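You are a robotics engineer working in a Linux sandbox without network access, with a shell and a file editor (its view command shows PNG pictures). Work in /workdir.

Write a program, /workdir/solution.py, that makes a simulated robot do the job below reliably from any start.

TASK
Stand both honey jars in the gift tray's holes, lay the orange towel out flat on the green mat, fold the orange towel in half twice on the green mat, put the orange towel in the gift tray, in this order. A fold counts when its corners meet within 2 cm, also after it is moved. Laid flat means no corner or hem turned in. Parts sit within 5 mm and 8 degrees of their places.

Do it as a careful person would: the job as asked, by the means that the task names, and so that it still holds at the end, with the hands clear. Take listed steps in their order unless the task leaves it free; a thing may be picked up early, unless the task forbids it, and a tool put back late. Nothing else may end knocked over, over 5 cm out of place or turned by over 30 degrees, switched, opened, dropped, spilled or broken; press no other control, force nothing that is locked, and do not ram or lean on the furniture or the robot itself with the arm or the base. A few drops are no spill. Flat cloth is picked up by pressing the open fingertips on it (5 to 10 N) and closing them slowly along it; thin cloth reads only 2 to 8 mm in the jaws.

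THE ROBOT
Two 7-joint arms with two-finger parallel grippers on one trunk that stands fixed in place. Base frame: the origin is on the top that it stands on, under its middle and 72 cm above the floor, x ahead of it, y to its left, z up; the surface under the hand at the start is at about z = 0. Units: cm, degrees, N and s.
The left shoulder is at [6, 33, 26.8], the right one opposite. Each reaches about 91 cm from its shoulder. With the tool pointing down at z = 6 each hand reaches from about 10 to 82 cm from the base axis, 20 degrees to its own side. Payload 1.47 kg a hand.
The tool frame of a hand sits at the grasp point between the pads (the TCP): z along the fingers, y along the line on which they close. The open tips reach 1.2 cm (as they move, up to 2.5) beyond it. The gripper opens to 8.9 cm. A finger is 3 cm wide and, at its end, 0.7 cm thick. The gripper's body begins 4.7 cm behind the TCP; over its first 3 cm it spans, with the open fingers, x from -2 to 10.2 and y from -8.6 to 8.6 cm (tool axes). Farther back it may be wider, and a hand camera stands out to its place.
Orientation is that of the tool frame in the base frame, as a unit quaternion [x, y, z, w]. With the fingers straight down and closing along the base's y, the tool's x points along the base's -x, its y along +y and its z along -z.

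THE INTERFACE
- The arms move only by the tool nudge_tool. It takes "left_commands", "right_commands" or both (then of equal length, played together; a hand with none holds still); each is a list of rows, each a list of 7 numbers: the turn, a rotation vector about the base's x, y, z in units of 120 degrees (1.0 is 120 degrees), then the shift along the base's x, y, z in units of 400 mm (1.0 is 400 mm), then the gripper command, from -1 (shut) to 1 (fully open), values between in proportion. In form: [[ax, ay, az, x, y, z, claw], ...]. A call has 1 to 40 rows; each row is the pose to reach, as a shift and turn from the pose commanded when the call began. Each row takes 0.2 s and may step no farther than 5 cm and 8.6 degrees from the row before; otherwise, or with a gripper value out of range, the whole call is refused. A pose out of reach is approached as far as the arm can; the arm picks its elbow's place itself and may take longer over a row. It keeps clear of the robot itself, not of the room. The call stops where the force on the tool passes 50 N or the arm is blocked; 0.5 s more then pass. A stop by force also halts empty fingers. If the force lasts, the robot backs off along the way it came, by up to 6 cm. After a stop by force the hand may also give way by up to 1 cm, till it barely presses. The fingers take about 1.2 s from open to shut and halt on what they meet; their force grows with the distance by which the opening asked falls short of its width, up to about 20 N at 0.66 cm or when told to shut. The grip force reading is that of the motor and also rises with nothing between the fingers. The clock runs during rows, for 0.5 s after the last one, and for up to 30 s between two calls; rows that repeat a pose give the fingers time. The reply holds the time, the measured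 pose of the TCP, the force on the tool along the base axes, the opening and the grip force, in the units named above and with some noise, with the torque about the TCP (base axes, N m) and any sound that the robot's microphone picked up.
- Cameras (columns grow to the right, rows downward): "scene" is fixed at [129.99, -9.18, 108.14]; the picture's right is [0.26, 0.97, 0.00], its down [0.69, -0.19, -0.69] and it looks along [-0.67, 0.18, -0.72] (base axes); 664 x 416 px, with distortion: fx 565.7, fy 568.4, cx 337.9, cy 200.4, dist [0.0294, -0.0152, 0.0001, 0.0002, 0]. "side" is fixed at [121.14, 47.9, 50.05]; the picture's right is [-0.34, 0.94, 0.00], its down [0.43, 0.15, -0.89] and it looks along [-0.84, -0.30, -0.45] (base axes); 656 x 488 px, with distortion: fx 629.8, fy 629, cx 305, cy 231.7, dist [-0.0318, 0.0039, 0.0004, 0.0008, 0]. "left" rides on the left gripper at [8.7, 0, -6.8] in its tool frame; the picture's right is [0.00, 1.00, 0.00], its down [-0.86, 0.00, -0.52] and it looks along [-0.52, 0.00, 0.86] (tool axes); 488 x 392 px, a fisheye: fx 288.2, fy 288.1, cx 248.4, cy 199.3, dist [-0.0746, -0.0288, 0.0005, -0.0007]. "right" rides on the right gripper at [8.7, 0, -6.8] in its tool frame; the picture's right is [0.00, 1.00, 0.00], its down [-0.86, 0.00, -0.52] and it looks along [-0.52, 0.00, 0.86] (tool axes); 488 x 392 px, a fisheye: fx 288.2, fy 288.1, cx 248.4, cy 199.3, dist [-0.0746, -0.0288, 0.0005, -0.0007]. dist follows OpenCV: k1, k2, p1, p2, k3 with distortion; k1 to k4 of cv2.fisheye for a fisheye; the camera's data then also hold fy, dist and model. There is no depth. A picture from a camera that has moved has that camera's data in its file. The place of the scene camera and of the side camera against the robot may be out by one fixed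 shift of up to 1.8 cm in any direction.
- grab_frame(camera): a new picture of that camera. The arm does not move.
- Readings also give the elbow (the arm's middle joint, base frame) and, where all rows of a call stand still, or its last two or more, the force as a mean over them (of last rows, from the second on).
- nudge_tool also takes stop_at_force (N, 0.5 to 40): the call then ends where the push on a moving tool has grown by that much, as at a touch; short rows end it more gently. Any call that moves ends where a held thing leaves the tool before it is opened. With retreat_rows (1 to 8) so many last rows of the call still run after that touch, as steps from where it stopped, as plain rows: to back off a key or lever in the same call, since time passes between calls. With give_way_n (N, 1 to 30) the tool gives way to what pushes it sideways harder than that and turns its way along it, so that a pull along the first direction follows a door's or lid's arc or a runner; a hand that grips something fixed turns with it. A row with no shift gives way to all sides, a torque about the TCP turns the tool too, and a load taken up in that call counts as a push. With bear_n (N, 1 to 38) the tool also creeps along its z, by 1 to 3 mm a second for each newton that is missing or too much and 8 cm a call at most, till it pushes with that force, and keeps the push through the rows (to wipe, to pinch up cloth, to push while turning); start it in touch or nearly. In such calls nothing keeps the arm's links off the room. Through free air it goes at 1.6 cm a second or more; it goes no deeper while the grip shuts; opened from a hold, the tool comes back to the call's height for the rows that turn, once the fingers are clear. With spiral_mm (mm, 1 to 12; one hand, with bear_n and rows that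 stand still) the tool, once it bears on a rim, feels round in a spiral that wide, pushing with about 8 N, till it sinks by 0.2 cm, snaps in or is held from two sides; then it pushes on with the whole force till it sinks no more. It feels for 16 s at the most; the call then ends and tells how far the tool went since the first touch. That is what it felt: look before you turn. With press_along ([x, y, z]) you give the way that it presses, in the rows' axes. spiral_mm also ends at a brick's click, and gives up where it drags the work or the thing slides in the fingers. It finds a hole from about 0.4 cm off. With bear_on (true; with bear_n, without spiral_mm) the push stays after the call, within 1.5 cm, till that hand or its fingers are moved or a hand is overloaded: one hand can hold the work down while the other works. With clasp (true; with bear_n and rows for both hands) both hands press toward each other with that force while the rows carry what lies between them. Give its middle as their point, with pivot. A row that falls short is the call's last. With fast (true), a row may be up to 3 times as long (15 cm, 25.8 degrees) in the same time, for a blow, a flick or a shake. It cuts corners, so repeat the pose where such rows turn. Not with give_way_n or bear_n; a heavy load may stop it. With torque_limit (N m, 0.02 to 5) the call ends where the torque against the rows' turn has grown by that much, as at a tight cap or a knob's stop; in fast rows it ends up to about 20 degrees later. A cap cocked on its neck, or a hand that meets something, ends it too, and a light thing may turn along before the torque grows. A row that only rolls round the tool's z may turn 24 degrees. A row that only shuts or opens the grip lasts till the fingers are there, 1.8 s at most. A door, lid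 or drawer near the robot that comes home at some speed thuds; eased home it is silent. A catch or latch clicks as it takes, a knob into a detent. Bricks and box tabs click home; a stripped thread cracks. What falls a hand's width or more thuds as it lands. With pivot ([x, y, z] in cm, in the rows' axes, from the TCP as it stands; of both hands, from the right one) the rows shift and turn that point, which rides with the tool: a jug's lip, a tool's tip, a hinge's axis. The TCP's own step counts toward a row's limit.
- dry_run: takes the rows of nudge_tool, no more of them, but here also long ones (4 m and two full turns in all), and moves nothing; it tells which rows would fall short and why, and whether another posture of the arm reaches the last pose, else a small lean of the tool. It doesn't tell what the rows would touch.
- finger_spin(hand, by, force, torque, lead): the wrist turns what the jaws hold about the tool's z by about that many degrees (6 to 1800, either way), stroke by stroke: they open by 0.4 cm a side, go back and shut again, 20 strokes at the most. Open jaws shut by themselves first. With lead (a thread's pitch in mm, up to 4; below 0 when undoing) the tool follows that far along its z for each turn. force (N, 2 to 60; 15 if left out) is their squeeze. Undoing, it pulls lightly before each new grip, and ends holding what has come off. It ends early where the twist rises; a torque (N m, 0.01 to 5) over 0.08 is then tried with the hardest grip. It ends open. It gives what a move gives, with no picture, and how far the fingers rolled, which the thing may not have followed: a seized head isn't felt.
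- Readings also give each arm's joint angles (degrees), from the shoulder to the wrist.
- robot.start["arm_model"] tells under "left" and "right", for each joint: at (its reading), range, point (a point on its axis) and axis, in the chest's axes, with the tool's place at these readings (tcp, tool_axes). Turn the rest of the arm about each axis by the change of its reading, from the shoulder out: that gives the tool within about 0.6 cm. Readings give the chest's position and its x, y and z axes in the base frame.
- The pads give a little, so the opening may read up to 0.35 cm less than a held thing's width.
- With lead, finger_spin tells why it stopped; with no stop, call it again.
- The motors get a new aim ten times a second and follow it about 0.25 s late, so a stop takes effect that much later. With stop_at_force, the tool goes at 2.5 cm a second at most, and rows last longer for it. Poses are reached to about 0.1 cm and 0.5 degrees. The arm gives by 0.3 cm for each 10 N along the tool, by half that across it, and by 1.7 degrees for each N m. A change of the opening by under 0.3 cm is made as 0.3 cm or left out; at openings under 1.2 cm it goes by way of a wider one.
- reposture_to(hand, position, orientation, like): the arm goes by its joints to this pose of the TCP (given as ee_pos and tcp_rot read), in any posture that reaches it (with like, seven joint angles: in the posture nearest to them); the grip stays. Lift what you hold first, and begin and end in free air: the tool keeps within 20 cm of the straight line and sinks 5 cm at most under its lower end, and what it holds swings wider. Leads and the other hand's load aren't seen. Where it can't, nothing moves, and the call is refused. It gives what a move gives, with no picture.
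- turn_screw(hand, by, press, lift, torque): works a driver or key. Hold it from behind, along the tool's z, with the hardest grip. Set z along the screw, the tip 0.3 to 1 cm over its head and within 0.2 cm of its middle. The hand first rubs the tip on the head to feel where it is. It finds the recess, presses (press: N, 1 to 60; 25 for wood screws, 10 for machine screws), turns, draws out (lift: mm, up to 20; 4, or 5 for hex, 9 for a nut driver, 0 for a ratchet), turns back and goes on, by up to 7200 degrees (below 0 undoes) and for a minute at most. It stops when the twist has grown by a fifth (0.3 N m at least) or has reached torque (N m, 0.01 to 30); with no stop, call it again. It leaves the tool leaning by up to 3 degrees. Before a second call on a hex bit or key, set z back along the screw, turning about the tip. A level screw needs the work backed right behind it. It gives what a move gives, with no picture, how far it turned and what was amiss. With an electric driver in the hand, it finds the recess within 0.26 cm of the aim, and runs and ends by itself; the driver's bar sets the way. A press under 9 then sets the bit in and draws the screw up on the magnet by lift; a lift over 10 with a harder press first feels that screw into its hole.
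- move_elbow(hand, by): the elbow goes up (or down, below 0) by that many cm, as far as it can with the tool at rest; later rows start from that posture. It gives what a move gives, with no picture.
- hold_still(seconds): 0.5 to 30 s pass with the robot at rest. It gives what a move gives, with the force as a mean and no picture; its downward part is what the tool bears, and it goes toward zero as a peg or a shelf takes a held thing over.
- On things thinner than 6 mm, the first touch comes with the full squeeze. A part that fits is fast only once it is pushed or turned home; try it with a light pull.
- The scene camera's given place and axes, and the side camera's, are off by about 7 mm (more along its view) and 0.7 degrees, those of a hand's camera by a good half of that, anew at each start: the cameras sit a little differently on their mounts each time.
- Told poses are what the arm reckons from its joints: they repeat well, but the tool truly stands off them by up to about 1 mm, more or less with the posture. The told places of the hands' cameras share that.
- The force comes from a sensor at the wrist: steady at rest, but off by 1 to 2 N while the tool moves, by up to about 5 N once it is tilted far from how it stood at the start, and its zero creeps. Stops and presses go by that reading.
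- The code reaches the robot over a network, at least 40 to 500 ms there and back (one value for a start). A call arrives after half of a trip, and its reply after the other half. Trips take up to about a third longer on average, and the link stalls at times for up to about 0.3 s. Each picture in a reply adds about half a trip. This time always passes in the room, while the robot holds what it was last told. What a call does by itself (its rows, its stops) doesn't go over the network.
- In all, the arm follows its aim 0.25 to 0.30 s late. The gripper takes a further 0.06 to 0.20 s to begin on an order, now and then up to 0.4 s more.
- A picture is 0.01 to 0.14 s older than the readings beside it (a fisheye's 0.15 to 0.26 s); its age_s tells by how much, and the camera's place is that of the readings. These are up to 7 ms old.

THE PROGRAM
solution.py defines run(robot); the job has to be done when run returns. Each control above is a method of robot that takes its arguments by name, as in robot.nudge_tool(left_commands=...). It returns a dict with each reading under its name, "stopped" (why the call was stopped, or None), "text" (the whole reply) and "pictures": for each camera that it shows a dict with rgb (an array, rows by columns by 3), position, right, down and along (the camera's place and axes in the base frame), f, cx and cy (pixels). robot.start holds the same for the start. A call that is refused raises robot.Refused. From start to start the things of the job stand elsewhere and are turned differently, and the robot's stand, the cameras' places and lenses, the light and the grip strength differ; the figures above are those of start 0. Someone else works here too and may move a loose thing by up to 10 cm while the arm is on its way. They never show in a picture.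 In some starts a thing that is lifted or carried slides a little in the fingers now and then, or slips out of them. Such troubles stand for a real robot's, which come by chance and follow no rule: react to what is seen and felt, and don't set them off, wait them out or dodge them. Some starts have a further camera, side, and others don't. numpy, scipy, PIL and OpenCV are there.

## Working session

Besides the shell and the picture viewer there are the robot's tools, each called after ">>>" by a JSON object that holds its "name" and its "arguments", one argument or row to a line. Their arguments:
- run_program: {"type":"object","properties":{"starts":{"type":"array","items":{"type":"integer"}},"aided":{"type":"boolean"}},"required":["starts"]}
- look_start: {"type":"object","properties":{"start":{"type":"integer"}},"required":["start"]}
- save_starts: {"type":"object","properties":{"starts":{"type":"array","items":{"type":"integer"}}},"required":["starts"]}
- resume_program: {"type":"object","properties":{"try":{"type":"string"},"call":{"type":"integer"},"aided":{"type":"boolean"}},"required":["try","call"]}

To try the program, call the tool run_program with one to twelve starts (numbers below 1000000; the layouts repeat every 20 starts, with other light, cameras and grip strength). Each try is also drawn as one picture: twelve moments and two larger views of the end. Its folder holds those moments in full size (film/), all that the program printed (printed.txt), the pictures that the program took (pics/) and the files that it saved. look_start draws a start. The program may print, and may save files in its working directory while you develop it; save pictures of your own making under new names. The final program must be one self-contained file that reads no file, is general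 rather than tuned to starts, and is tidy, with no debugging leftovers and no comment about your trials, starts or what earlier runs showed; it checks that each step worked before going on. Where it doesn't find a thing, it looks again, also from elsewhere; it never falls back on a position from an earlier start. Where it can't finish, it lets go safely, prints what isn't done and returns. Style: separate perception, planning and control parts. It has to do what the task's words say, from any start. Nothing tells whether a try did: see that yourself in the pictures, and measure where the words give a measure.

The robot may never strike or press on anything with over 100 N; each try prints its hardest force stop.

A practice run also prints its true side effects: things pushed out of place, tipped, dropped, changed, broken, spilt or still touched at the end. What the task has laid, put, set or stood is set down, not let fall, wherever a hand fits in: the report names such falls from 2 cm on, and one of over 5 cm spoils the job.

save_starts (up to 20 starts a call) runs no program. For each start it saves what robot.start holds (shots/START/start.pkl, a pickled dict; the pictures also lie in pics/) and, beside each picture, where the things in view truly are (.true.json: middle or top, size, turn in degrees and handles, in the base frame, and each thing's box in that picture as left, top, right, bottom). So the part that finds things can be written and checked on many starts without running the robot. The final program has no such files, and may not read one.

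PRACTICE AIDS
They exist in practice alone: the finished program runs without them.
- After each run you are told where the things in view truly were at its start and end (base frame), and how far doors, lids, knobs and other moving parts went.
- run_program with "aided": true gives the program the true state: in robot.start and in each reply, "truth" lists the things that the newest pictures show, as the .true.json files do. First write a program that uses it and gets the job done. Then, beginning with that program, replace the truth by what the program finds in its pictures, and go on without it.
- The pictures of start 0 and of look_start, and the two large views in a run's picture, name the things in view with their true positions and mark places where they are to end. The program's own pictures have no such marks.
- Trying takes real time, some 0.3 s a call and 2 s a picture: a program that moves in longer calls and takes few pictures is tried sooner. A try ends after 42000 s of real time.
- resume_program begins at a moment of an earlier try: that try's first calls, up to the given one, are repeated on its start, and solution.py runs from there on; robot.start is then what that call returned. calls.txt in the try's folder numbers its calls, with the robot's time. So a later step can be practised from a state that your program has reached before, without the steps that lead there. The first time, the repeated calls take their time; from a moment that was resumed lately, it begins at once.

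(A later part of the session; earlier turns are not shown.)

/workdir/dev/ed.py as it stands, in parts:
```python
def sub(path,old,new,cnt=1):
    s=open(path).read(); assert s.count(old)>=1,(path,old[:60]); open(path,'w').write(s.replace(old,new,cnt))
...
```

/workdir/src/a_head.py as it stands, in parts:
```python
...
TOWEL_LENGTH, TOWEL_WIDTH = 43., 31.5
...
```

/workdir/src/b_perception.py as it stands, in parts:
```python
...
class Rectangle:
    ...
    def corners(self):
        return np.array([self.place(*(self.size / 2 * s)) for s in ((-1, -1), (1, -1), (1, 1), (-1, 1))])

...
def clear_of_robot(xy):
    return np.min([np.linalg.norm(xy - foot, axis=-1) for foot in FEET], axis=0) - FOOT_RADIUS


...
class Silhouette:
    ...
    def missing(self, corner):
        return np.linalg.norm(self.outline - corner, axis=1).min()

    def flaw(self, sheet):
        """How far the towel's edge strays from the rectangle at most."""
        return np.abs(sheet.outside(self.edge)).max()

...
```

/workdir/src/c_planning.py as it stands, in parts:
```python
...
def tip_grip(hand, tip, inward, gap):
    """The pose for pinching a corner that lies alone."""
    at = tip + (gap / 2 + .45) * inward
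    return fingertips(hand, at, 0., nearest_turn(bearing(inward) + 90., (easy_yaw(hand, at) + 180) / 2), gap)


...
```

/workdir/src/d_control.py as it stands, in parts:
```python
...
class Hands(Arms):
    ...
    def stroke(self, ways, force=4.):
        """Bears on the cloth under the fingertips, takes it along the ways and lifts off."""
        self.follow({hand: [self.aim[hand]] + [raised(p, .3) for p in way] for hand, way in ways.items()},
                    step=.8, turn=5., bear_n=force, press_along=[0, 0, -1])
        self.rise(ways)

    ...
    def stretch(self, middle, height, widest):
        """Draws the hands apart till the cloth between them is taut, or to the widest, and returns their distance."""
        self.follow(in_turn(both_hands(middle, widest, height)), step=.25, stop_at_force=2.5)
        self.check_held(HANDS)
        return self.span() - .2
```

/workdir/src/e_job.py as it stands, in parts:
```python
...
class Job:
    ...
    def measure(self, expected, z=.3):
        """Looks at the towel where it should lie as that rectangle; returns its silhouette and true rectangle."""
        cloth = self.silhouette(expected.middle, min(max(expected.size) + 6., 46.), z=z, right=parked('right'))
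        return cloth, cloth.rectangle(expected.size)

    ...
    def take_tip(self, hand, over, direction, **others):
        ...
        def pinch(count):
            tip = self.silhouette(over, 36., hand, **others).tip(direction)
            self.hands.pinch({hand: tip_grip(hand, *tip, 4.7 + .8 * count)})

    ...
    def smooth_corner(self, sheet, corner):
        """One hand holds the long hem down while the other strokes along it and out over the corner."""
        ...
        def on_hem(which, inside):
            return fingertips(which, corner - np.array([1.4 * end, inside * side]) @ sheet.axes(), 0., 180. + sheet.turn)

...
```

```bash
cd /workdir && sed -n 260,520p src/e_job.py; cat dev/x4.py; cat dev/trace.py; cat dev/build.sh
```

```text
        view = View(hands.snapshot('right'), self.mounts['right'])
        hand, side = ('left', 1) if stripe_bearing(view, end + [3.5, 14. - span / 2]) > 0 else ('right', -1)
        hands.carry(in_turn(both_hands(end, span, .8)))
        hands.let_go([hand])
        self.take_tip(hand, (min(start[0] - 7., 44.), y + 8. * side), heading(25 * side))

        middle = np.array([30., self.mat.middle[1] - 1.])
        hands.carry(in_turn(both_hands(middle, 26., 34.)))
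        span = hands.stretch(middle, 34., 41.)
        if span < TOWEL_WIDTH - 1.:
            self.keep_towel_in(hand)
            raise Setback('the hands do not hold a long hem')
        return span

    def lay(self, start, end, span, hanging):
        first, *stations = laying_down(start, end, span, hanging)
        self.hands.carry(in_turn(first, first))
        self.hands.carry(in_turn(*stations), step=2.5)

    def spread(self):
        """Lays the towel flat and returns its rectangle.

        The held hem is let go just beyond the table's edge, where its creases fall open, and then drawn back.
        One hand or the other has the towel all that time.
        """
        place, hands = spreading_place(self.mat), self.hands
        end = np.array([self.brink + 2.5, max(place.middle[1], self.mat.middle[1] - 2.)])
        span = self.take_long_hem()
        self.lay(np.array([max(end[0] - TOWEL_WIDTH - 9., 19.), end[1]]), end, span, TOWEL_WIDTH - 1.)
        hands.let_go(['left'])
        cloth = self.silhouette((self.brink - 16., end[1] + 3.), 42.)
        seen = cloth.rectangle(place.size)
        if abs(seen.size[1] - TOWEL_LENGTH) > 6. or cloth.outline[:, 0].min() > self.brink - 17.:
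            raise Setback('the towel did not open out')

        sheet = replace(seen, middle=seen.place((TOWEL_WIDTH - seen.size[0]) / 2, 0.), size=place.size)
        spots = {'left': (-13., 9.), 'right': (-13., -16.)} if place.turn else {'left': (-12.5, 16.), 'right': (-12.5, -16.)}
        hands.reach_down({'left': fingertips('left', sheet.place(*spots['left']))})
        hands.pin('left')
        hands.let_go(['right'])
        hands.reach_down({'right': fingertips('right', sheet.place(*spots['right']))})
        hands.stroke({hand: [fingertips(hand, place.place(*spot))] for hand, spot in spots.items()})
        return self.smooth_corners(place)

    def smooth_corners(self, sheet):
        """Strokes out the corners that are bent or turned in, and returns the flat towel's rectangle."""
        for tolerance in (.55, .8, None):
            cloth, sheet = self.measure(replace(sheet, size=np.array([TOWEL_WIDTH, TOWEL_LENGTH])))
            bent = [corner for corner in sheet.corners()
                    if tolerance and cloth.missing(corner) > tolerance and clear_of_robot(corner) > 6.]
            if not bent or cloth.flaw(sheet) > 7. or sheet.size[1] < TOWEL_LENGTH - 2.5:
                break
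            for corner in bent:
                self.smooth_corner(sheet, corner)
        if cloth.flaw(sheet) > 1. or np.abs(sheet.size - [TOWEL_WIDTH, TOWEL_LENGTH]).max() > .9:
            raise Setback('the towel does not lie flat')
        self.hem_phase = sum(cloth.stripe_phase(sheet.place(-sheet.size[0] / 2, y), sheet.axes()[0]) for y in (-8., 0., 8.))
        return sheet

    def smooth_corner(self, sheet, corner):
        """One hand holds the long hem down while the other strokes along it and out over the corner."""
        end, side = np.sign(sheet.local(corner))
        hand, other = HANDS[::int(side)]

        def on_hem(which, inside):
            return fingertips(which, corner - np.array([1.4 * end, inside * side]) @ sheet.axes(), 0., 180. + sheet.turn)

        self.hands.reach_down({hand: on_hem(hand, 9.), other: on_hem(other, 31.)})
        self.hands.pin(other)
        self.hands.stroke({hand: [on_hem(hand, -1.5)]}, 3.)
        self.hands.rise([other])

    # Folding

    def lift_middle(self, sheet, doubled):
        """Pinches both ends of the sheet's middle line; tells whether all layers come up, and evenly."""
        hands, (gap, force) = self.hands, (5., 11.) if doubled else (4., 7.)
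        try:
            hands.pinch(both_hands(sheet.middle, sheet.size[0] - 2.8, 0., sheet.turn, 180. + sheet.turn, gap=gap), force)
            hands.rise(HANDS, 3.)
            even = not doubled or is_even(
                [towel_on_mat(View(hands.snapshot(hand), self.mounts[hand]), self.mat, self.brink).sides(sheet, end)
                 for hand, end in zip(HANDS, (-1, 1))])
        except Setback:
            return False
        return even and all((2.6 if doubled and hand == 'right' else 1.5) * ONE_LAYER < hands.width(hand) < .8 for hand in HANDS)

    def smooth_middle(self, sheet):
        """Draws a ridge along the sheet's middle line flat again, and returns the sheet's new rectangle."""
        for count in range(4):
            cloth, smoothed = self.measure(sheet)
            slack, end = max((sheet.size[1] - cloth.sides(sheet, end).sum(), end) for end in (-1, 1))
            if not .6 < slack < 9. or count == 3:
                break
            middle = sheet.place(max(end * (sheet.size[0] / 2 - 3.), 20. - sheet.middle[0]), 0.)
            start, goal = (both_hands(middle, span, 0., sheet.turn - 90., sheet.turn + 180.) for span in (20., 20.6 + slack))
            self.hands.reach_down(start)
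            self.hands.stroke(in_turn(goal), 3.)
        if cloth.flaw(smoothed) > 1.4 or np.abs(smoothed.size - sheet.size).max() > 1.2:
            raise Setback('the towel is out of shape')
        return smoothed

    def fold(self, sheet, doubled):
        """Folds the sheet in half along its own x and returns the new rectangle, whose crease faces the robot."""
        hands, size = self.hands, np.array([sheet.size[1] / 2, sheet.size[0]])
        for _ in range(5):
            if self.lift_middle(sheet, doubled):
                break
            hands.put_back(HANDS)
            sheet = self.smooth_middle(sheet)
        else:
            raise Setback('the towel does not come up evenly')
        crease = np.array([min(self.brink - 4., 56.) - size[0], max(self.mat.corners()[:, 1].min() + size[1] / 2 + 2.5, 0.)])
        hands.carry(in_turn(*combing(sheet, hands.span(), self.brink, crease, 35 if doubled else 20)), step=2.2)
        hands.set_gap(HANDS, 3.)
        hands.move({hand: [changed(hands.aim[hand], shift=(-3., 0., 0.), lean=hands.aim[hand][4:6] - [7., 0.])] for hand in HANDS}, step=1.5)
        hands.rise(HANDS)
        hands.rest(HANDS)
        cloth, folded = self.measure(Rectangle(crease + [size[0] / 2, 0.], 0., size), z=.6)
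        if not is_neat(cloth, folded, size):
            raise Setback('the corners of the fold do not meet')
        return folded

    def press_out(self, hand, packet, height):
        for start, end in pressing_out(hand, packet, height):
            self.hands.press_open(hand, start, end)

    def check_packet(self, cloth, packet):
        if not is_neat(cloth, packet, PACKET_SIZE) or np.max([cloth.shortfall(packet, end, self.hem_phase) for end in (-1, 1)]) > 1.55:
            raise Setback('the corners of the folds do not meet')

    def fold_twice(self, sheet):
        """Returns the packet's rectangle; its spine is on its own plus y side and its corners are at its minus x end."""
        folded = self.fold(self.fold(sheet, doubled=False), doubled=True)
        self.press_out('right', folded.crosswise(), .5)
        turned = Rectangle(np.array([np.clip(self.mat.middle[0] + 5., 30., 39.), self.mat.middle[1] - 7.]), 0., PACKET_SIZE)
        self.slide_packet(folded.crosswise(), replace(turned, turn=-6.), .3)
        cloth, packet = self.measure(turned, z=.6)
        self.check_packet(cloth, packet)
        return packet

    # Packing

    def take_spine(self, packet):
        """The right hand holds the packet's spine up, so that the left can clamp all layers flat at its middle."""
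        hands, (pleat, held_up) = self.hands, raising_spine(packet)
        hands.pinch({'right': pleat}, 6., 1.8)
        hands.carry({'right': [held_up]}, step=2.)
        way = clamping_spine(packet, hands.tips('right'))
        hands.travel({'left': changed(way[0], shift=(0., 9., 8.))})
        hands.move({'left': way}, step=2.5)
        hands.carry({'left': [changed(way[-1], gap=gap) for gap in (3., 1.5, 0., 0.)]})
        along, outward = packet.axes()
        hands.move({'right': [changed(held_up, shift=(*2. * along, -1.))]})
        hands.set_gap(['right'], 4.)
        hands.move({'right': [changed(hands.aim['right'], shift=(*(x * along + y * outward), z))
                              for x, y, z in ((2., -4., 5.), (2., -20., 12.))]})

    def pack(self, packet):
        """Draws the packet into the tray by its spine, and there smooths it and slides it to the middle."""
        self.locate_tray()
        compartment = compartment_of(self.tray)
        self.take_spine(self.measure(packet, z=.6)[1])
        self.hands.carry({'left': over_the_rim(self.hands.tips('left')[:2], compartment)}, step=2.)
        self.hands.let_go(['left'], 3.)
        for count in range(4):
            cloth, packet = self.measure_in_tray(compartment)
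            askew = compartment.turn - packet.turn
            if np.abs(packet.size - PACKET_SIZE).max() > 2.5 or count == 3:
                break
            if count == 0:
                self.press_out('left', packet, TRAY_FLOOR + .5)
            elif np.linalg.norm(packet.middle - compartment.middle) < .35 and abs(askew) < 4.5:
                break
            self.slide_packet(packet, replace(compartment, turn=compartment.turn + np.clip(askew, -4., 4.)), TRAY_FLOOR + .3)
        self.check_packet(cloth, packet)

    def slide_packet(self, start, goal, height):
        """Moves the packet with the open fingers on its middle; they close along the rectangles' own x."""
        first, last = (fingertips('left', place.middle, height, place.turn + 90., 7.8) for place in (start, goal))
        self.hands.reach_down({'left': first})
        self.hands.stroke({'left': [last]})

    # After a setback

    def bring_down(self, holding):
        """Takes the held towel over the mat and lowers it till it lies there."""
        hands = self.hands
        shift = [self.lane() - 3., self.mat.middle[1] - 8.] - np.mean([hands.tips(hand)[:2] for hand in holding], axis=0)
        clear = 16. if len(holding) == 2 else 36.
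        hands.follow({hand: [raised(hands.aim[hand], max(16. - hands.at(hand)[2], 0.))]
                      + [fingertips(hand, hands.tips(hand)[:2] + shift, z, hands.aim[hand][3])
                         for z in (max(hands.tips(hand)[2], clear), 6.)] for hand in holding}, step=3.)

    def keep_towel_in(self, hand):
        """Leaves the towel in that hand, or else in the other, and takes the free hand out of the way."""
        hands = self.hands
        if all(map(hands.holds, HANDS)):
            self.bring_down(HANDS)
        free = [other_than(hand)] if hands.holds(hand) else [each for each in HANDS if not hands.holds(each)]
        hands.let_go(free, 6.)
        hands.rest(free)

    def free_hands(self):
        """Sets down whatever the hands hold and takes them aside."""
        hands = self.hands
        hands.call('hold_still', seconds=1.)
        holding = [hand for hand in HANDS if hands.holds(hand)]
        if holding and max(map(hands.width, holding)) < 3.:
            if len(holding) == 1:
                self.keep_towel_in(*holding)
            self.bring_down(holding)
        if holding:
            hands.put_back(holding)
        for hand in HANDS:
            if hands.at(hand)[2] < 16.:
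                hands.let_go([hand], max(hands.width(hand), JAR_GAP))
        hands.rest(HANDS)

    def recover(self, keep_hold):
        """Gets ready to spread the towel anew; a corner that is still held saves looking for one."""
        if keep_hold:
            with suppress(Setback):
                return self.keep_towel_in('left')
        self.free_hands()

    def fold_and_pack(self):
        """Goes through all steps of the towel, and from the beginning again where one does not come out well."""
        for attempt in range(ATTEMPTS):
            began = self.hands.readings['time']
            try:
                return self.pack(self.fold_twice(self.spread()))
            except Setback:
                if attempt == ATTEMPTS - 1:
                    raise
                self.recover(keep_hold=self.hands.readings['time'] - began > 30.)


def run(robot):
    job = Job(robot)
    steps = [(job.survey, 'find the mat'), (job.stand_jars, 'stand both jars in the holes'),
             (job.fold_and_pack, 'lay the towel flat, fold it twice and put it in the tray')]
    try:
        while steps:
            steps[0][0]()
            steps.pop(0)
    except Setback as setback:
        print(f'Not done, because {setback}:', '; '.join(name for _, name in steps))
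    with suppress(Setback):
        job.free_hands()
LIMIT=400
_recover=Job.recover
def recover(s,**k):
    if s.hands.readings['time']>LIMIT: raise Setback('dev limit')
    CUR['cycle']=CUR.get('cycle',0)+1; _recover(s,**k); log('note |')
Job.recover=recover


# ---- development tracing
import functools, os, time, traceback
LOG=open('log.txt','w'); DEPTH=[0]; CUR={}
np.set_printoptions(precision=1,suppress=True,linewidth=250)
def log(*a): print('%6.1f'%CUR['A'].readings['time'],' '*DEPTH[0],*a,file=LOG,flush=True)
def things():
    T=CUR['A'].readings.get('truth') or []
    return T['things'] if isinstance(T,dict) else T
def tw():
    t=[t for t in things() if 'towel' in t['name']]
    return t[0] if t else None
def tws():
    t=tw()
    if not t: return ''
    c=np.array(t['own_corners']); d=lambda i,j:round(float(np.linalg.norm(c[i]-c[j])),1)
    return 'C%s o%.2f top%.1f d%s'%(str(c.tolist()).replace(' ',''),t['lies_open'],t['top_z'],str([d(0,1),d(1,2),d(2,3),d(3,0),d(0,2),d(1,3)]).replace(' ',''))
def hs():
    L=CUR['A'].readings
    return ' '.join('%s%s w%.2f'%(h[0],str(np.round(L[h+'_ee_pos'],1).tolist()).replace(' ',''),L[h+'_grip_width']) for h in HANDS)
def fmt(r):
    if isinstance(r,Rectangle): return 'R(%s %.1f %s %.1f)'%(r.middle,r.turn,r.size,r.skew)
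    if isinstance(r,(float,np.floating)): return '%.2f'%r
    if isinstance(r,(tuple,list)): return ' '.join(fmt(x) for x in r)
    if isinstance(r,np.ndarray): return str(r)
    return '' if r is None or not isinstance(r,(str,int,bool,np.bool_)) else str(r)
def trace(cls,name,state=True):
    f=getattr(cls,name)
    @functools.wraps(f)
    def g(*a,**k):
        DEPTH[0]+=1
        try: r=f(*a,**k)
        except Setback as e:
            DEPTH[0]-=1
            if not getattr(e,'told',0): log('!!',name,str(e)[:200],hs(),tws()); e.told=1
            raise
        DEPTH[0]-=1
        log(name,fmt(r),*((hs(),tws()) if state else ()))
        return r
    setattr(cls,name,g)
_init=Arms.__init__
def init(s,robot): CUR['A']=s; CUR['n']=0; _init(s,robot)
Arms.__init__=init
_follow=Arms.follow
def follow(s,ways,*a,**k):
    r=_follow(s,ways,*a,**k)
    if r and 'stop_at_force' not in k: log('   stop:',r[:110],hs(),'goal',*[w[-1] for w in ways.values()],*[np.round(s.readings[h+'_joint angles']).astype(int) for h in ways])
    return r
Arms.follow=follow
for n in ('gather','stretch','let_go','stroke','press_open','take_jar','seat_jar'): trace(Hands,n)
for n in ('rectangle','flaw','sides','shortfall'): trace(Silhouette,n,False)
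trace(Silhouette,'tip')
for n in ('survey','locate_tray','locate_heap','loose_jars','fill_hole','move_jar','take_long_hem','trail','smooth_corner','smooth_middle','right_jar'): trace(Job,n,False)
for n in ('spread','lift_middle','fold','pack','take_spine','fold_twice','keep_towel_in','free_hands'): trace(Job,n)
import json
DATA=open('data.jsonl','w')
def rec(tag,**k):
    t=tw(); A=CUR['A']
    d=dict(tag=tag,t=A.readings['time'],cycle=CUR.get('cycle'),C=t and t['own_corners'],open=t and t['lies_open'],top=t and t['top_z'],
           tips={h:np.round(A.tips(h),2).tolist() for h in HANDS},w={h:A.width(h) for h in HANDS},**k)
    print(json.dumps(d,default=lambda o:[*np.round(o.middle,2),round(o.turn,2),*np.round(o.size,2),round(o.skew,2)] if isinstance(o,Rectangle) else np.round(o,3).tolist()),file=DATA,flush=True)
def after(cls,name,fn):
    f=getattr(cls,name)
    def g(*a,**k):
        r=f(*a,**k); fn(r,*a,**k); return r
    setattr(cls,name,g)
after(Hands,'gather',lambda r,*a,**k: rec('gather'))
after(Hands,'carry',lambda r,*a,**k: rec('carry'))
after(Silhouette,'rectangle',lambda r,s,size: rec('rect',R=r,flaw=Silhouette.flaw.__wrapped__(s,r),size=size,miss=[s.missing(c) for c in r.corners()],pic=CUR.get('pic')))
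for n in ('spread','fold','pack'): after(Job,n,lambda r,*a,n=n,**k: rec(n,R=r))
_sb=stripe_bearing
def stripe_bearing(*a): r=_sb(*a); log('stripes','%.0f'%r); return r
after(Job,'survey',lambda r,J: log('brink',J.brink-J.mat.middle[0]))
def jars(): return [t for t in things() if 'jar' in t['name']]
S=int(os.getcwd().split('start')[-1]) if 'start' in os.getcwd() else 0
after(Silhouette,'sides',lambda r,s,sheet,end: rec('sides',sides=r,R=sheet,end=end,pic=CUR.get('pic')))
after(Job,'lift_middle',lambda r,*a: rec('lift',ok=bool(r)))
import pickle
KEEP='/workdir/keep/'+os.path.basename(os.getcwd())
_jinit=Job.__init__
def jinit(s,r): CUR['J']=s; os.makedirs(KEEP,exist_ok=True); _jinit(s,r)
Job.__init__=jinit
def keep(r,H,hand):
    J=CUR.get('J')
    if not J or J.mat is None: return
    CUR['pic']=n='%s/%06.1f'%(KEEP,H.readings['time']); cv2.imwrite(n+'.jpg',r['rgb'][:,:,::-1],[1,97,cv2.IMWRITE_JPEG_SAMPLING_FACTOR,cv2.IMWRITE_JPEG_SAMPLING_FACTOR_444])
    pickle.dump(dict(cam={k:v for k,v in r.items() if k!='rgb'},hand=hand,mounts=J.mounts,mat=vars(J.mat),tray=J.tray and vars(J.tray),brink=J.brink,aim=H.aim,call=CUR['n'],truth=things()),open(n+'.pkl','wb'))
after(Hands,'snapshot',keep)
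after(Arms,'call',lambda *a,**k: CUR.update(n=CUR['n']+1))
_run=run
def run(robot):
    try: _run(robot)
    except Exception: traceback.print_exc(file=LOG); LOG.flush(); raise
    log('END',hs(),tws(),'cpu',round(time.process_time()))

_rep=Arms.reposture
def rep(s,h,g): log('reposture',h,np.round(s.readings[h+'_joint angles']).astype(int)); _rep(s,h,g)
Arms.reposture=rep
_fj=fit_jar
def fit_jar(v,*a):
    r=_fj(v,*a)
    if len(v)>1: log('lying',fmt(r),[(t['centre'],t['tilt']) for t in jars() if np.linalg.norm(a[0]-t['centre'][:2])<12])
    return r
#!/bin/bash
# usage: build.sh [dev files...]
cd /workdir; cat src/[a-e]_*.py "$@" > solution.py; python3 -m pyflakes solution.py 2>/dev/null; python3 -c "import solution"
```

```bash
cd /workdir; cat dev/s.py; cat dev/ed.py; cat dev/y5.py; cat dev/q.py
```

```text
"""compact digest of the logs of a run: s.py 031 [start...]"""
import re,sys,glob,json,numpy as np
fs=sorted(glob.glob(f'/workdir/runs/{sys.argv[1]}_start*/log.txt'),key=lambda f:int(f.split('start')[-1].split('/')[0]))
for f in fs:
    s=f.split('start')[-1].split('/')[0]
    if sys.argv[2:] and s not in sys.argv[2:]: continue
    out=[]; R=[json.loads(l) for l in open(f.replace('log.txt','data.jsonl'))]; rects=iter([r for r in R if r['tag']=='rect'])
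    for l in open(f):
        w=l.split()
        if len(w)<2: continue
        m=re.search(r'C(\[\[.*?\]\]) o([\d.]+) top([-\d.]+)',l); C=np.array(json.loads(m.group(1))) if m else None
        H={h:(np.array(json.loads(p)),float(x)) for h,p,x in re.findall(r'([lr])(\[[-\d.,]+\]) w(-?[\d.]+)',l)}
        k=w[1]; at='@'+w[0].split('.')[0]
        if k=='note': out.append(' '.join(w[2:]).replace('|','\n   '))
        if k=='tip' and C is not None:
            tip=np.array(re.findall(r'-?\d+\.?\d*',l.split('tip')[1])[:2],float); t='t%.0f'%np.linalg.norm(C[:,:2]-tip,axis=1).min()
            if not out or not re.fullmatch(r't\d+',out[-1]): out.append(t)
        if k in('gather','scoop'): out.append(('w' if k=='gather' else 'scoop')+'/'.join('%d'%(100*h[1]+.5) for h in H.values() if h[0][2]<7.5 and h[1]<3))
        if k=='stretch': out.append('S%.0f'%float(w[2]))
        if k=='shortfall': out.pop(); out.append('sf(%s,%s)'%tuple('%.1f'%float(x) for x in w[2:4]))
        if k in('press_open','take_spine') and C is not None: out.append(k[:2]+'%.1f'%max(np.linalg.norm(a-b) for a in C for b in C))
        if k=='sides': out.append('<'+','.join(re.findall(r'-?\d+\.?\d*',l.split('sides')[1]))+'>')
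        if k=='lift_middle' and w[2]!='True': out.append('UNEVEN'+at)
        if k=='rectangle':
            r=next(rects); t=''
            if r['C']:
                c=np.array(r['C']); d=lambda i,j:np.linalg.norm(c[i]-c[j]); a=np.prod(r['size'])
                t=' o%.2f'%r['open'] if a>1000 else ' F1=%.1f,%.1f'%(d(1,2),d(0,3)) if a>500 else ' F2=%.1f'%max(d(i,j) for i in range(4) for j in range(4))
            out.append('[%.1fx%.1f f%.1f%s%s]'%(*r['R'][3:5],r['flaw'],t,at))
        if k=='!!': out.append('!!'+w[2]+':'+' '.join(l.split(w[2],1)[1].split(' l[')[0].split(';')[0].split()[-4:])+at)
        if k=='stop:' and 'left the tool' not in l: out.append('stop('+' '.join(l.split(' l[')[0].split(';')[0].split()[-3:])+')'+at)
        if k in('trail','smooth_corner','keep_towel_in'): out.append({'trail':'tr','smooth_corner':'iron','keep_towel_in':'keep'}[k])
        if k=='reposture' and float(w[0])>20: out.append('R'+w[2][0])
        if k in('spread','pack','right_jar'): out.append(k.upper())
        if k=='END': out.append('END'+at+('' if C is None else ' %.1f z%.0f'%(max(np.linalg.norm(a-b) for a in C for b in C),C[:,2].min())))
        if 'Error' in l or 'Setback:' in l: out.append(l.strip()[:150])
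    print(s+':',*out)
def sub(path,old,new,cnt=1):
    s=open(path).read(); assert s.count(old)>=1,(path,old[:60]); open(path,'w').write(s.replace(old,new,cnt))
def cut(path,a,b,new):
    s=open(path).read(); i=s.index(a); j=s.index(b,i) if b else len(s); open(path,'w').write(s[:i]+new+s[j:])
A,B,C,D,E='src/a_head.py','src/b_perception.py','src/c_planning.py','src/d_control.py','src/e_job.py'

# ---- resume harness: each queue entry is a python snippet
def say(*a): log('>',*a)
def restore(name):
    import glob
    d=pickle.load(open(sorted(glob.glob(f'/workdir/keep/{name}/*.pkl'))[-1],'rb'))
    J.mounts,J.mat,J.tray,J.brink=d['mounts'],Rectangle(**d['mat']),Rectangle(**d['tray']),d['brink']
def _run(robot):
    Q=json.load(open('/workdir/dev/queue.json')); P=Q.pop(0); json.dump(Q,open('/workdir/dev/queue.json','w'))
    J=globals()['J']=Job(robot); H=globals()['H']=J.hands; H.call('hold_still',seconds=.5)
    try: exec(P,globals())
    except Setback as e: say('!!',e)
def TC(): return np.array(tw()['own_corners'])
def show(tag):
    C=TC(); say(tag,'spread %.1f'%max(np.linalg.norm(a-b) for a in C for b in C),'at',C[3,:2],str(np.round(C-[*C[3,:2],0],1).tolist()).replace(' ',''),'w %.2f %.2f'%(H.width('left'),H.width('right')))

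def hems(): C=TC(); return np.array([abs(C[0,1]-C[1,1]),abs(C[2,1]-C[3,1])])
def base():
    global B0; C=TC(); B0=np.array([np.median(C[:,0]),C[:,1].mean()]); say('corners',str(C.tolist()))
def trial(y,gap=5.,force=11.,rows=7,inset=1.4,pitch=0.,drag=(0.,0.),pre=(),twist=0.,name=''):
    at=B0+[-inset,y]; p=fingertips('right',at,0.,180.,gap,lean=(pitch,0.)); before=hems(); c0=TC()[:,0]
    H.reach_down({'right':p}); a=H.aim['right']; k=dict(bear_n=force,press_along=[0,0,-1])
    way=[changed(a,gap=g) for g in pre]
    if twist: way+=[a,a]+[changed(a,yaw=180+twist*s) for s in (1,-1,0)]
    d=np.r_[drag,0.]
    if any(drag): way+=[a,a,a,changed(a,shift=.2*d)]
    way+=[changed(a,gap=g,shift=(.2+.8*f)*d) for g,f in zip(np.linspace(gap,1.8,rows),np.linspace(0,1,rows))]
    H.follow({'right':way},**k); mid=hems(); top=tw()['top_z']; dx=TC()[:,0]-c0
    a=H.aim['right']; H.follow({'right':[changed(a,gap=g,shift=-f*d) for g,f in zip(np.linspace(1.8,gap+.3,5),np.linspace(0,1,5))]},bear_n=6.,press_along=[0,0,-1])
    H.rise(['right'],3.); say(name,'y',y,'shrink',before-mid,'dx',dx,'left',before-hems())
import sys,json; json.dump(sys.argv[1:],open('/workdir/dev/queue.json','w'))
```

```bash
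cd /workdir && cat dev/f1.py dev/f2.py && python3 - <<'EOF'
exec(open('dev/ed.py').read())
sub(C,"(gap / 2 + .45)","(gap / 2 + .3)")
sub(E,"4.7 + .8 * count","4.4 + .8 * count")
sub(E,"""        span = hands.stretch(middle, 34., 41.)
        if span < TOWEL_WIDTH - 1.:""","""        span = hands.stretch(middle, 34., 42.)
        if not TOWEL_WIDTH - 1. < span < TOWEL_LENGTH - 1.7:""")
sub(E,"""        for tolerance in (.55, .8, None):
            cloth, sheet = self.measure(replace(sheet, size=np.array([TOWEL_WIDTH, TOWEL_LENGTH])))
            bent = [corner for corner in sheet.corners()
                    if tolerance and cloth.missing(corner) > tolerance and clear_of_robot(corner) > 6.]
            if not bent or cloth.flaw(sheet) > 7. or sheet.size[1] < TOWEL_LENGTH - 2.5:
                break
            for corner in bent:
                self.smooth_corner(sheet, corner)
        if cloth.flaw(sheet) > 1. or np.abs""","""        for tolerance in (.55, .8, .85):
            cloth, sheet = self.measure(replace(sheet, size=np.array([TOWEL_WIDTH, TOWEL_LENGTH])))
            bent = [corner for corner in sheet.corners() if cloth.missing(corner) > tolerance and clear_of_robot(corner) > 6.]
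            if not bent or tolerance > .8 or cloth.flaw(sheet) > 7. or sheet.size[1] < TOWEL_LENGTH - 2.5:
                break
            for corner in bent:
                self.smooth_corner(sheet, corner)
        if bent or cloth.flaw(sheet) > 1. or np.abs""")
sub(E,"self.hands.stroke({hand: [on_hem(hand, -1.5)]}, 3.)","self.hands.stroke({hand: [on_hem(hand, -1.5)]}, 2.5)")
EOF
python3 dev/f2.py 100 | head -40
```

```text
"""f1.py RUN... : flat sheet truth against fit, and what the first fold made of it"""
import sys,glob,json,numpy as np
np.set_printoptions(precision=1,suppress=True,linewidth=200)
for run in sys.argv[1:]:
  for f in sorted(glob.glob(f'/workdir/runs/{run}_start*/data.jsonl')):
    R=[json.loads(l) for l in open(f)]
    for i,r in enumerate(R):
        if r['tag']!='spread': continue
        C=np.array(r['C']); m=C.mean(0); o=[np.argmax((C-m)[:,:2]@s) for s in ((-1,-1),(1,-1),(1,1),(-1,1))]; c=C[o]
        an=lambda v:np.degrees(np.arctan2(v[1],v[0]))
        g=next((q for q in R[i:] if q['tag']=='lift'),None); n=next((q for q in R[i:] if q['tag']=='rect'),None)
        if not n or np.prod(n['size'])>1000: continue
        F=np.array(n['C'])[o]
        print(f.split('start')[1][:3],'fit turn/skew',np.array(r['R'])[[2,5]],'short',np.array([an(c[1]-c[0]),an(c[2]-c[3])]),'long',np.array([an(c[3]-c[0]),an(c[2]-c[1])])-90,
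          'tip-mid',np.array(g['tips']['left'][:2])-(c[0]+c[3])[:2]/2,np.array(g['tips']['right'][:2])-(c[1]+c[2])[:2]/2,'L-R near',F[3]-F[0],'far',F[2]-F[1],np.array(n['R'][2:]))
"""f2.py RUN... : pinches of the second fold"""
import sys,glob,json,numpy as np
np.set_printoptions(precision=1,suppress=True,linewidth=200)
for run in sys.argv[1:]:
  for f in sorted(glob.glob(f'/workdir/runs/{run}_start*/data.jsonl')):
    R=[json.loads(l) for l in open(f)]; top=None
    for i,r in enumerate(R):
        if r['tag']=='spread': top=[0,1] if r['C'][0][1]>r['C'][2][1] else [2,3]
        if r['tag']!='lift' or R[i-1]['tag']!='sides': continue
        p=next(q for q in R[i::-1] if q['tag']=='rect'); g=next(q for q in R[i::-1] if q['tag']=='gather'); L=[top,[j for j in range(4) if j not in top]]
        P,G,U=(np.array(q['C']) for q in (p,g,r)); tip=np.array(g['tips']['right'])
        w=lambda C:np.array([np.ptp(C[l,1]) for l in L])
        print(f.split('start')[1][:3],int(r['t']),'ok' if r['ok'] else '--','w %.2f %.2f'%tuple(r['w'].values()),'inset',np.array([P[l,0].mean()-tip[0] for l in L]),'off',np.array([tip[1]-P[l,1].mean() for l in L]),'width',w(P),'gather',w(P)-w(G),'lift',w(P)-w(U))
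100 502 ok w 0.27 0.39 inset [0.7 1. ] off [ 0.8 -0.6] width [29.8 30.9] gather [4.6 4.2] lift [8.  7.6]
102 460 -- w 0.23 0.27 inset [0.5 1.3] off [ 1.1 -0.1] width [31.2 31.1] gather [3.5 3.1] lift [6.2 4.4]
102 512 ok w 0.42 0.42 inset [1.1 1.2] off [1.7 0.7] width [29.6 30.8] gather [5.  4.4] lift [8.4 7.8]
103 398 -- w 0.36 1.24 inset [ 1.  -0.7] off [-1.   0.6] width [31.  31.2] gather [3.8 4.1] lift [7.  6.2]
104 413 -- w 0.24 0.24 inset [0.7 0.5] off [ 0.1 -1.4] width [31.3 30.5] gather [3.3 1.7] lift [5.6 2. ]
104 458 -- w 0.24 0.44 inset [ 1.3 -0. ] off [ 0.5 -0.8] width [27.5 30.4] gather [5.  4.1] lift [8.1 7.3]
104 518 -- w 0.24 0.36 inset [ 1.3 -0.1] off [ 0.7 -0.6] width [27.2 30.8] gather [3.7 4. ] lift [7.2 7.4]
104 575 -- w 0.24 0.40 inset [ 1.2 -0. ] off [ 0.1 -0.8] width [27.6 30.8] gather [3.8 4. ] lift [7.7 7.8]
104 631 -- w 0.36 1.24 inset [1.1 0. ] off [-0.1 -0.8] width [28.2 30.7] gather [3.5 3.6] lift [5.1 3.9]
113 358 ok w 0.27 0.44 inset [0.9 1.3] off [ 0.4 -0.2] width [30.9 31.3] gather [5.2 4.5] lift [8.7 8.1]
117 709 -- w 0.29 0.24 inset [1.2 1. ] off [ 0.3 -0.2] width [31.  31.3] gather [3.6 3.7] lift [5.7 4.6]
117 774 -- w 0.41 0.29 inset [0.9 0.4] off [0.1 0.1] width [30.3 31.3] gather [3. 3.] lift [5.  3.1]
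117 839 -- w 0.41 0.29 inset [1.2 0.6] off [-0.4 -0.1] width [27.2 30.3] gather [2.8 2.3] lift [6.1 5.3]
117 901 ok w 0.41 0.36 inset [1.4 0.8] off [-0.4  0.1] width [27.  29.9] gather [4.4 2.9] lift [7.6 6. ]
119 357 ok w 0.28 0.52 inset [1.5 1.4] off [ 0.2 -0.3] width [31.3 31.2] gather [4.6 4.5] lift [7.7 7.5]
```

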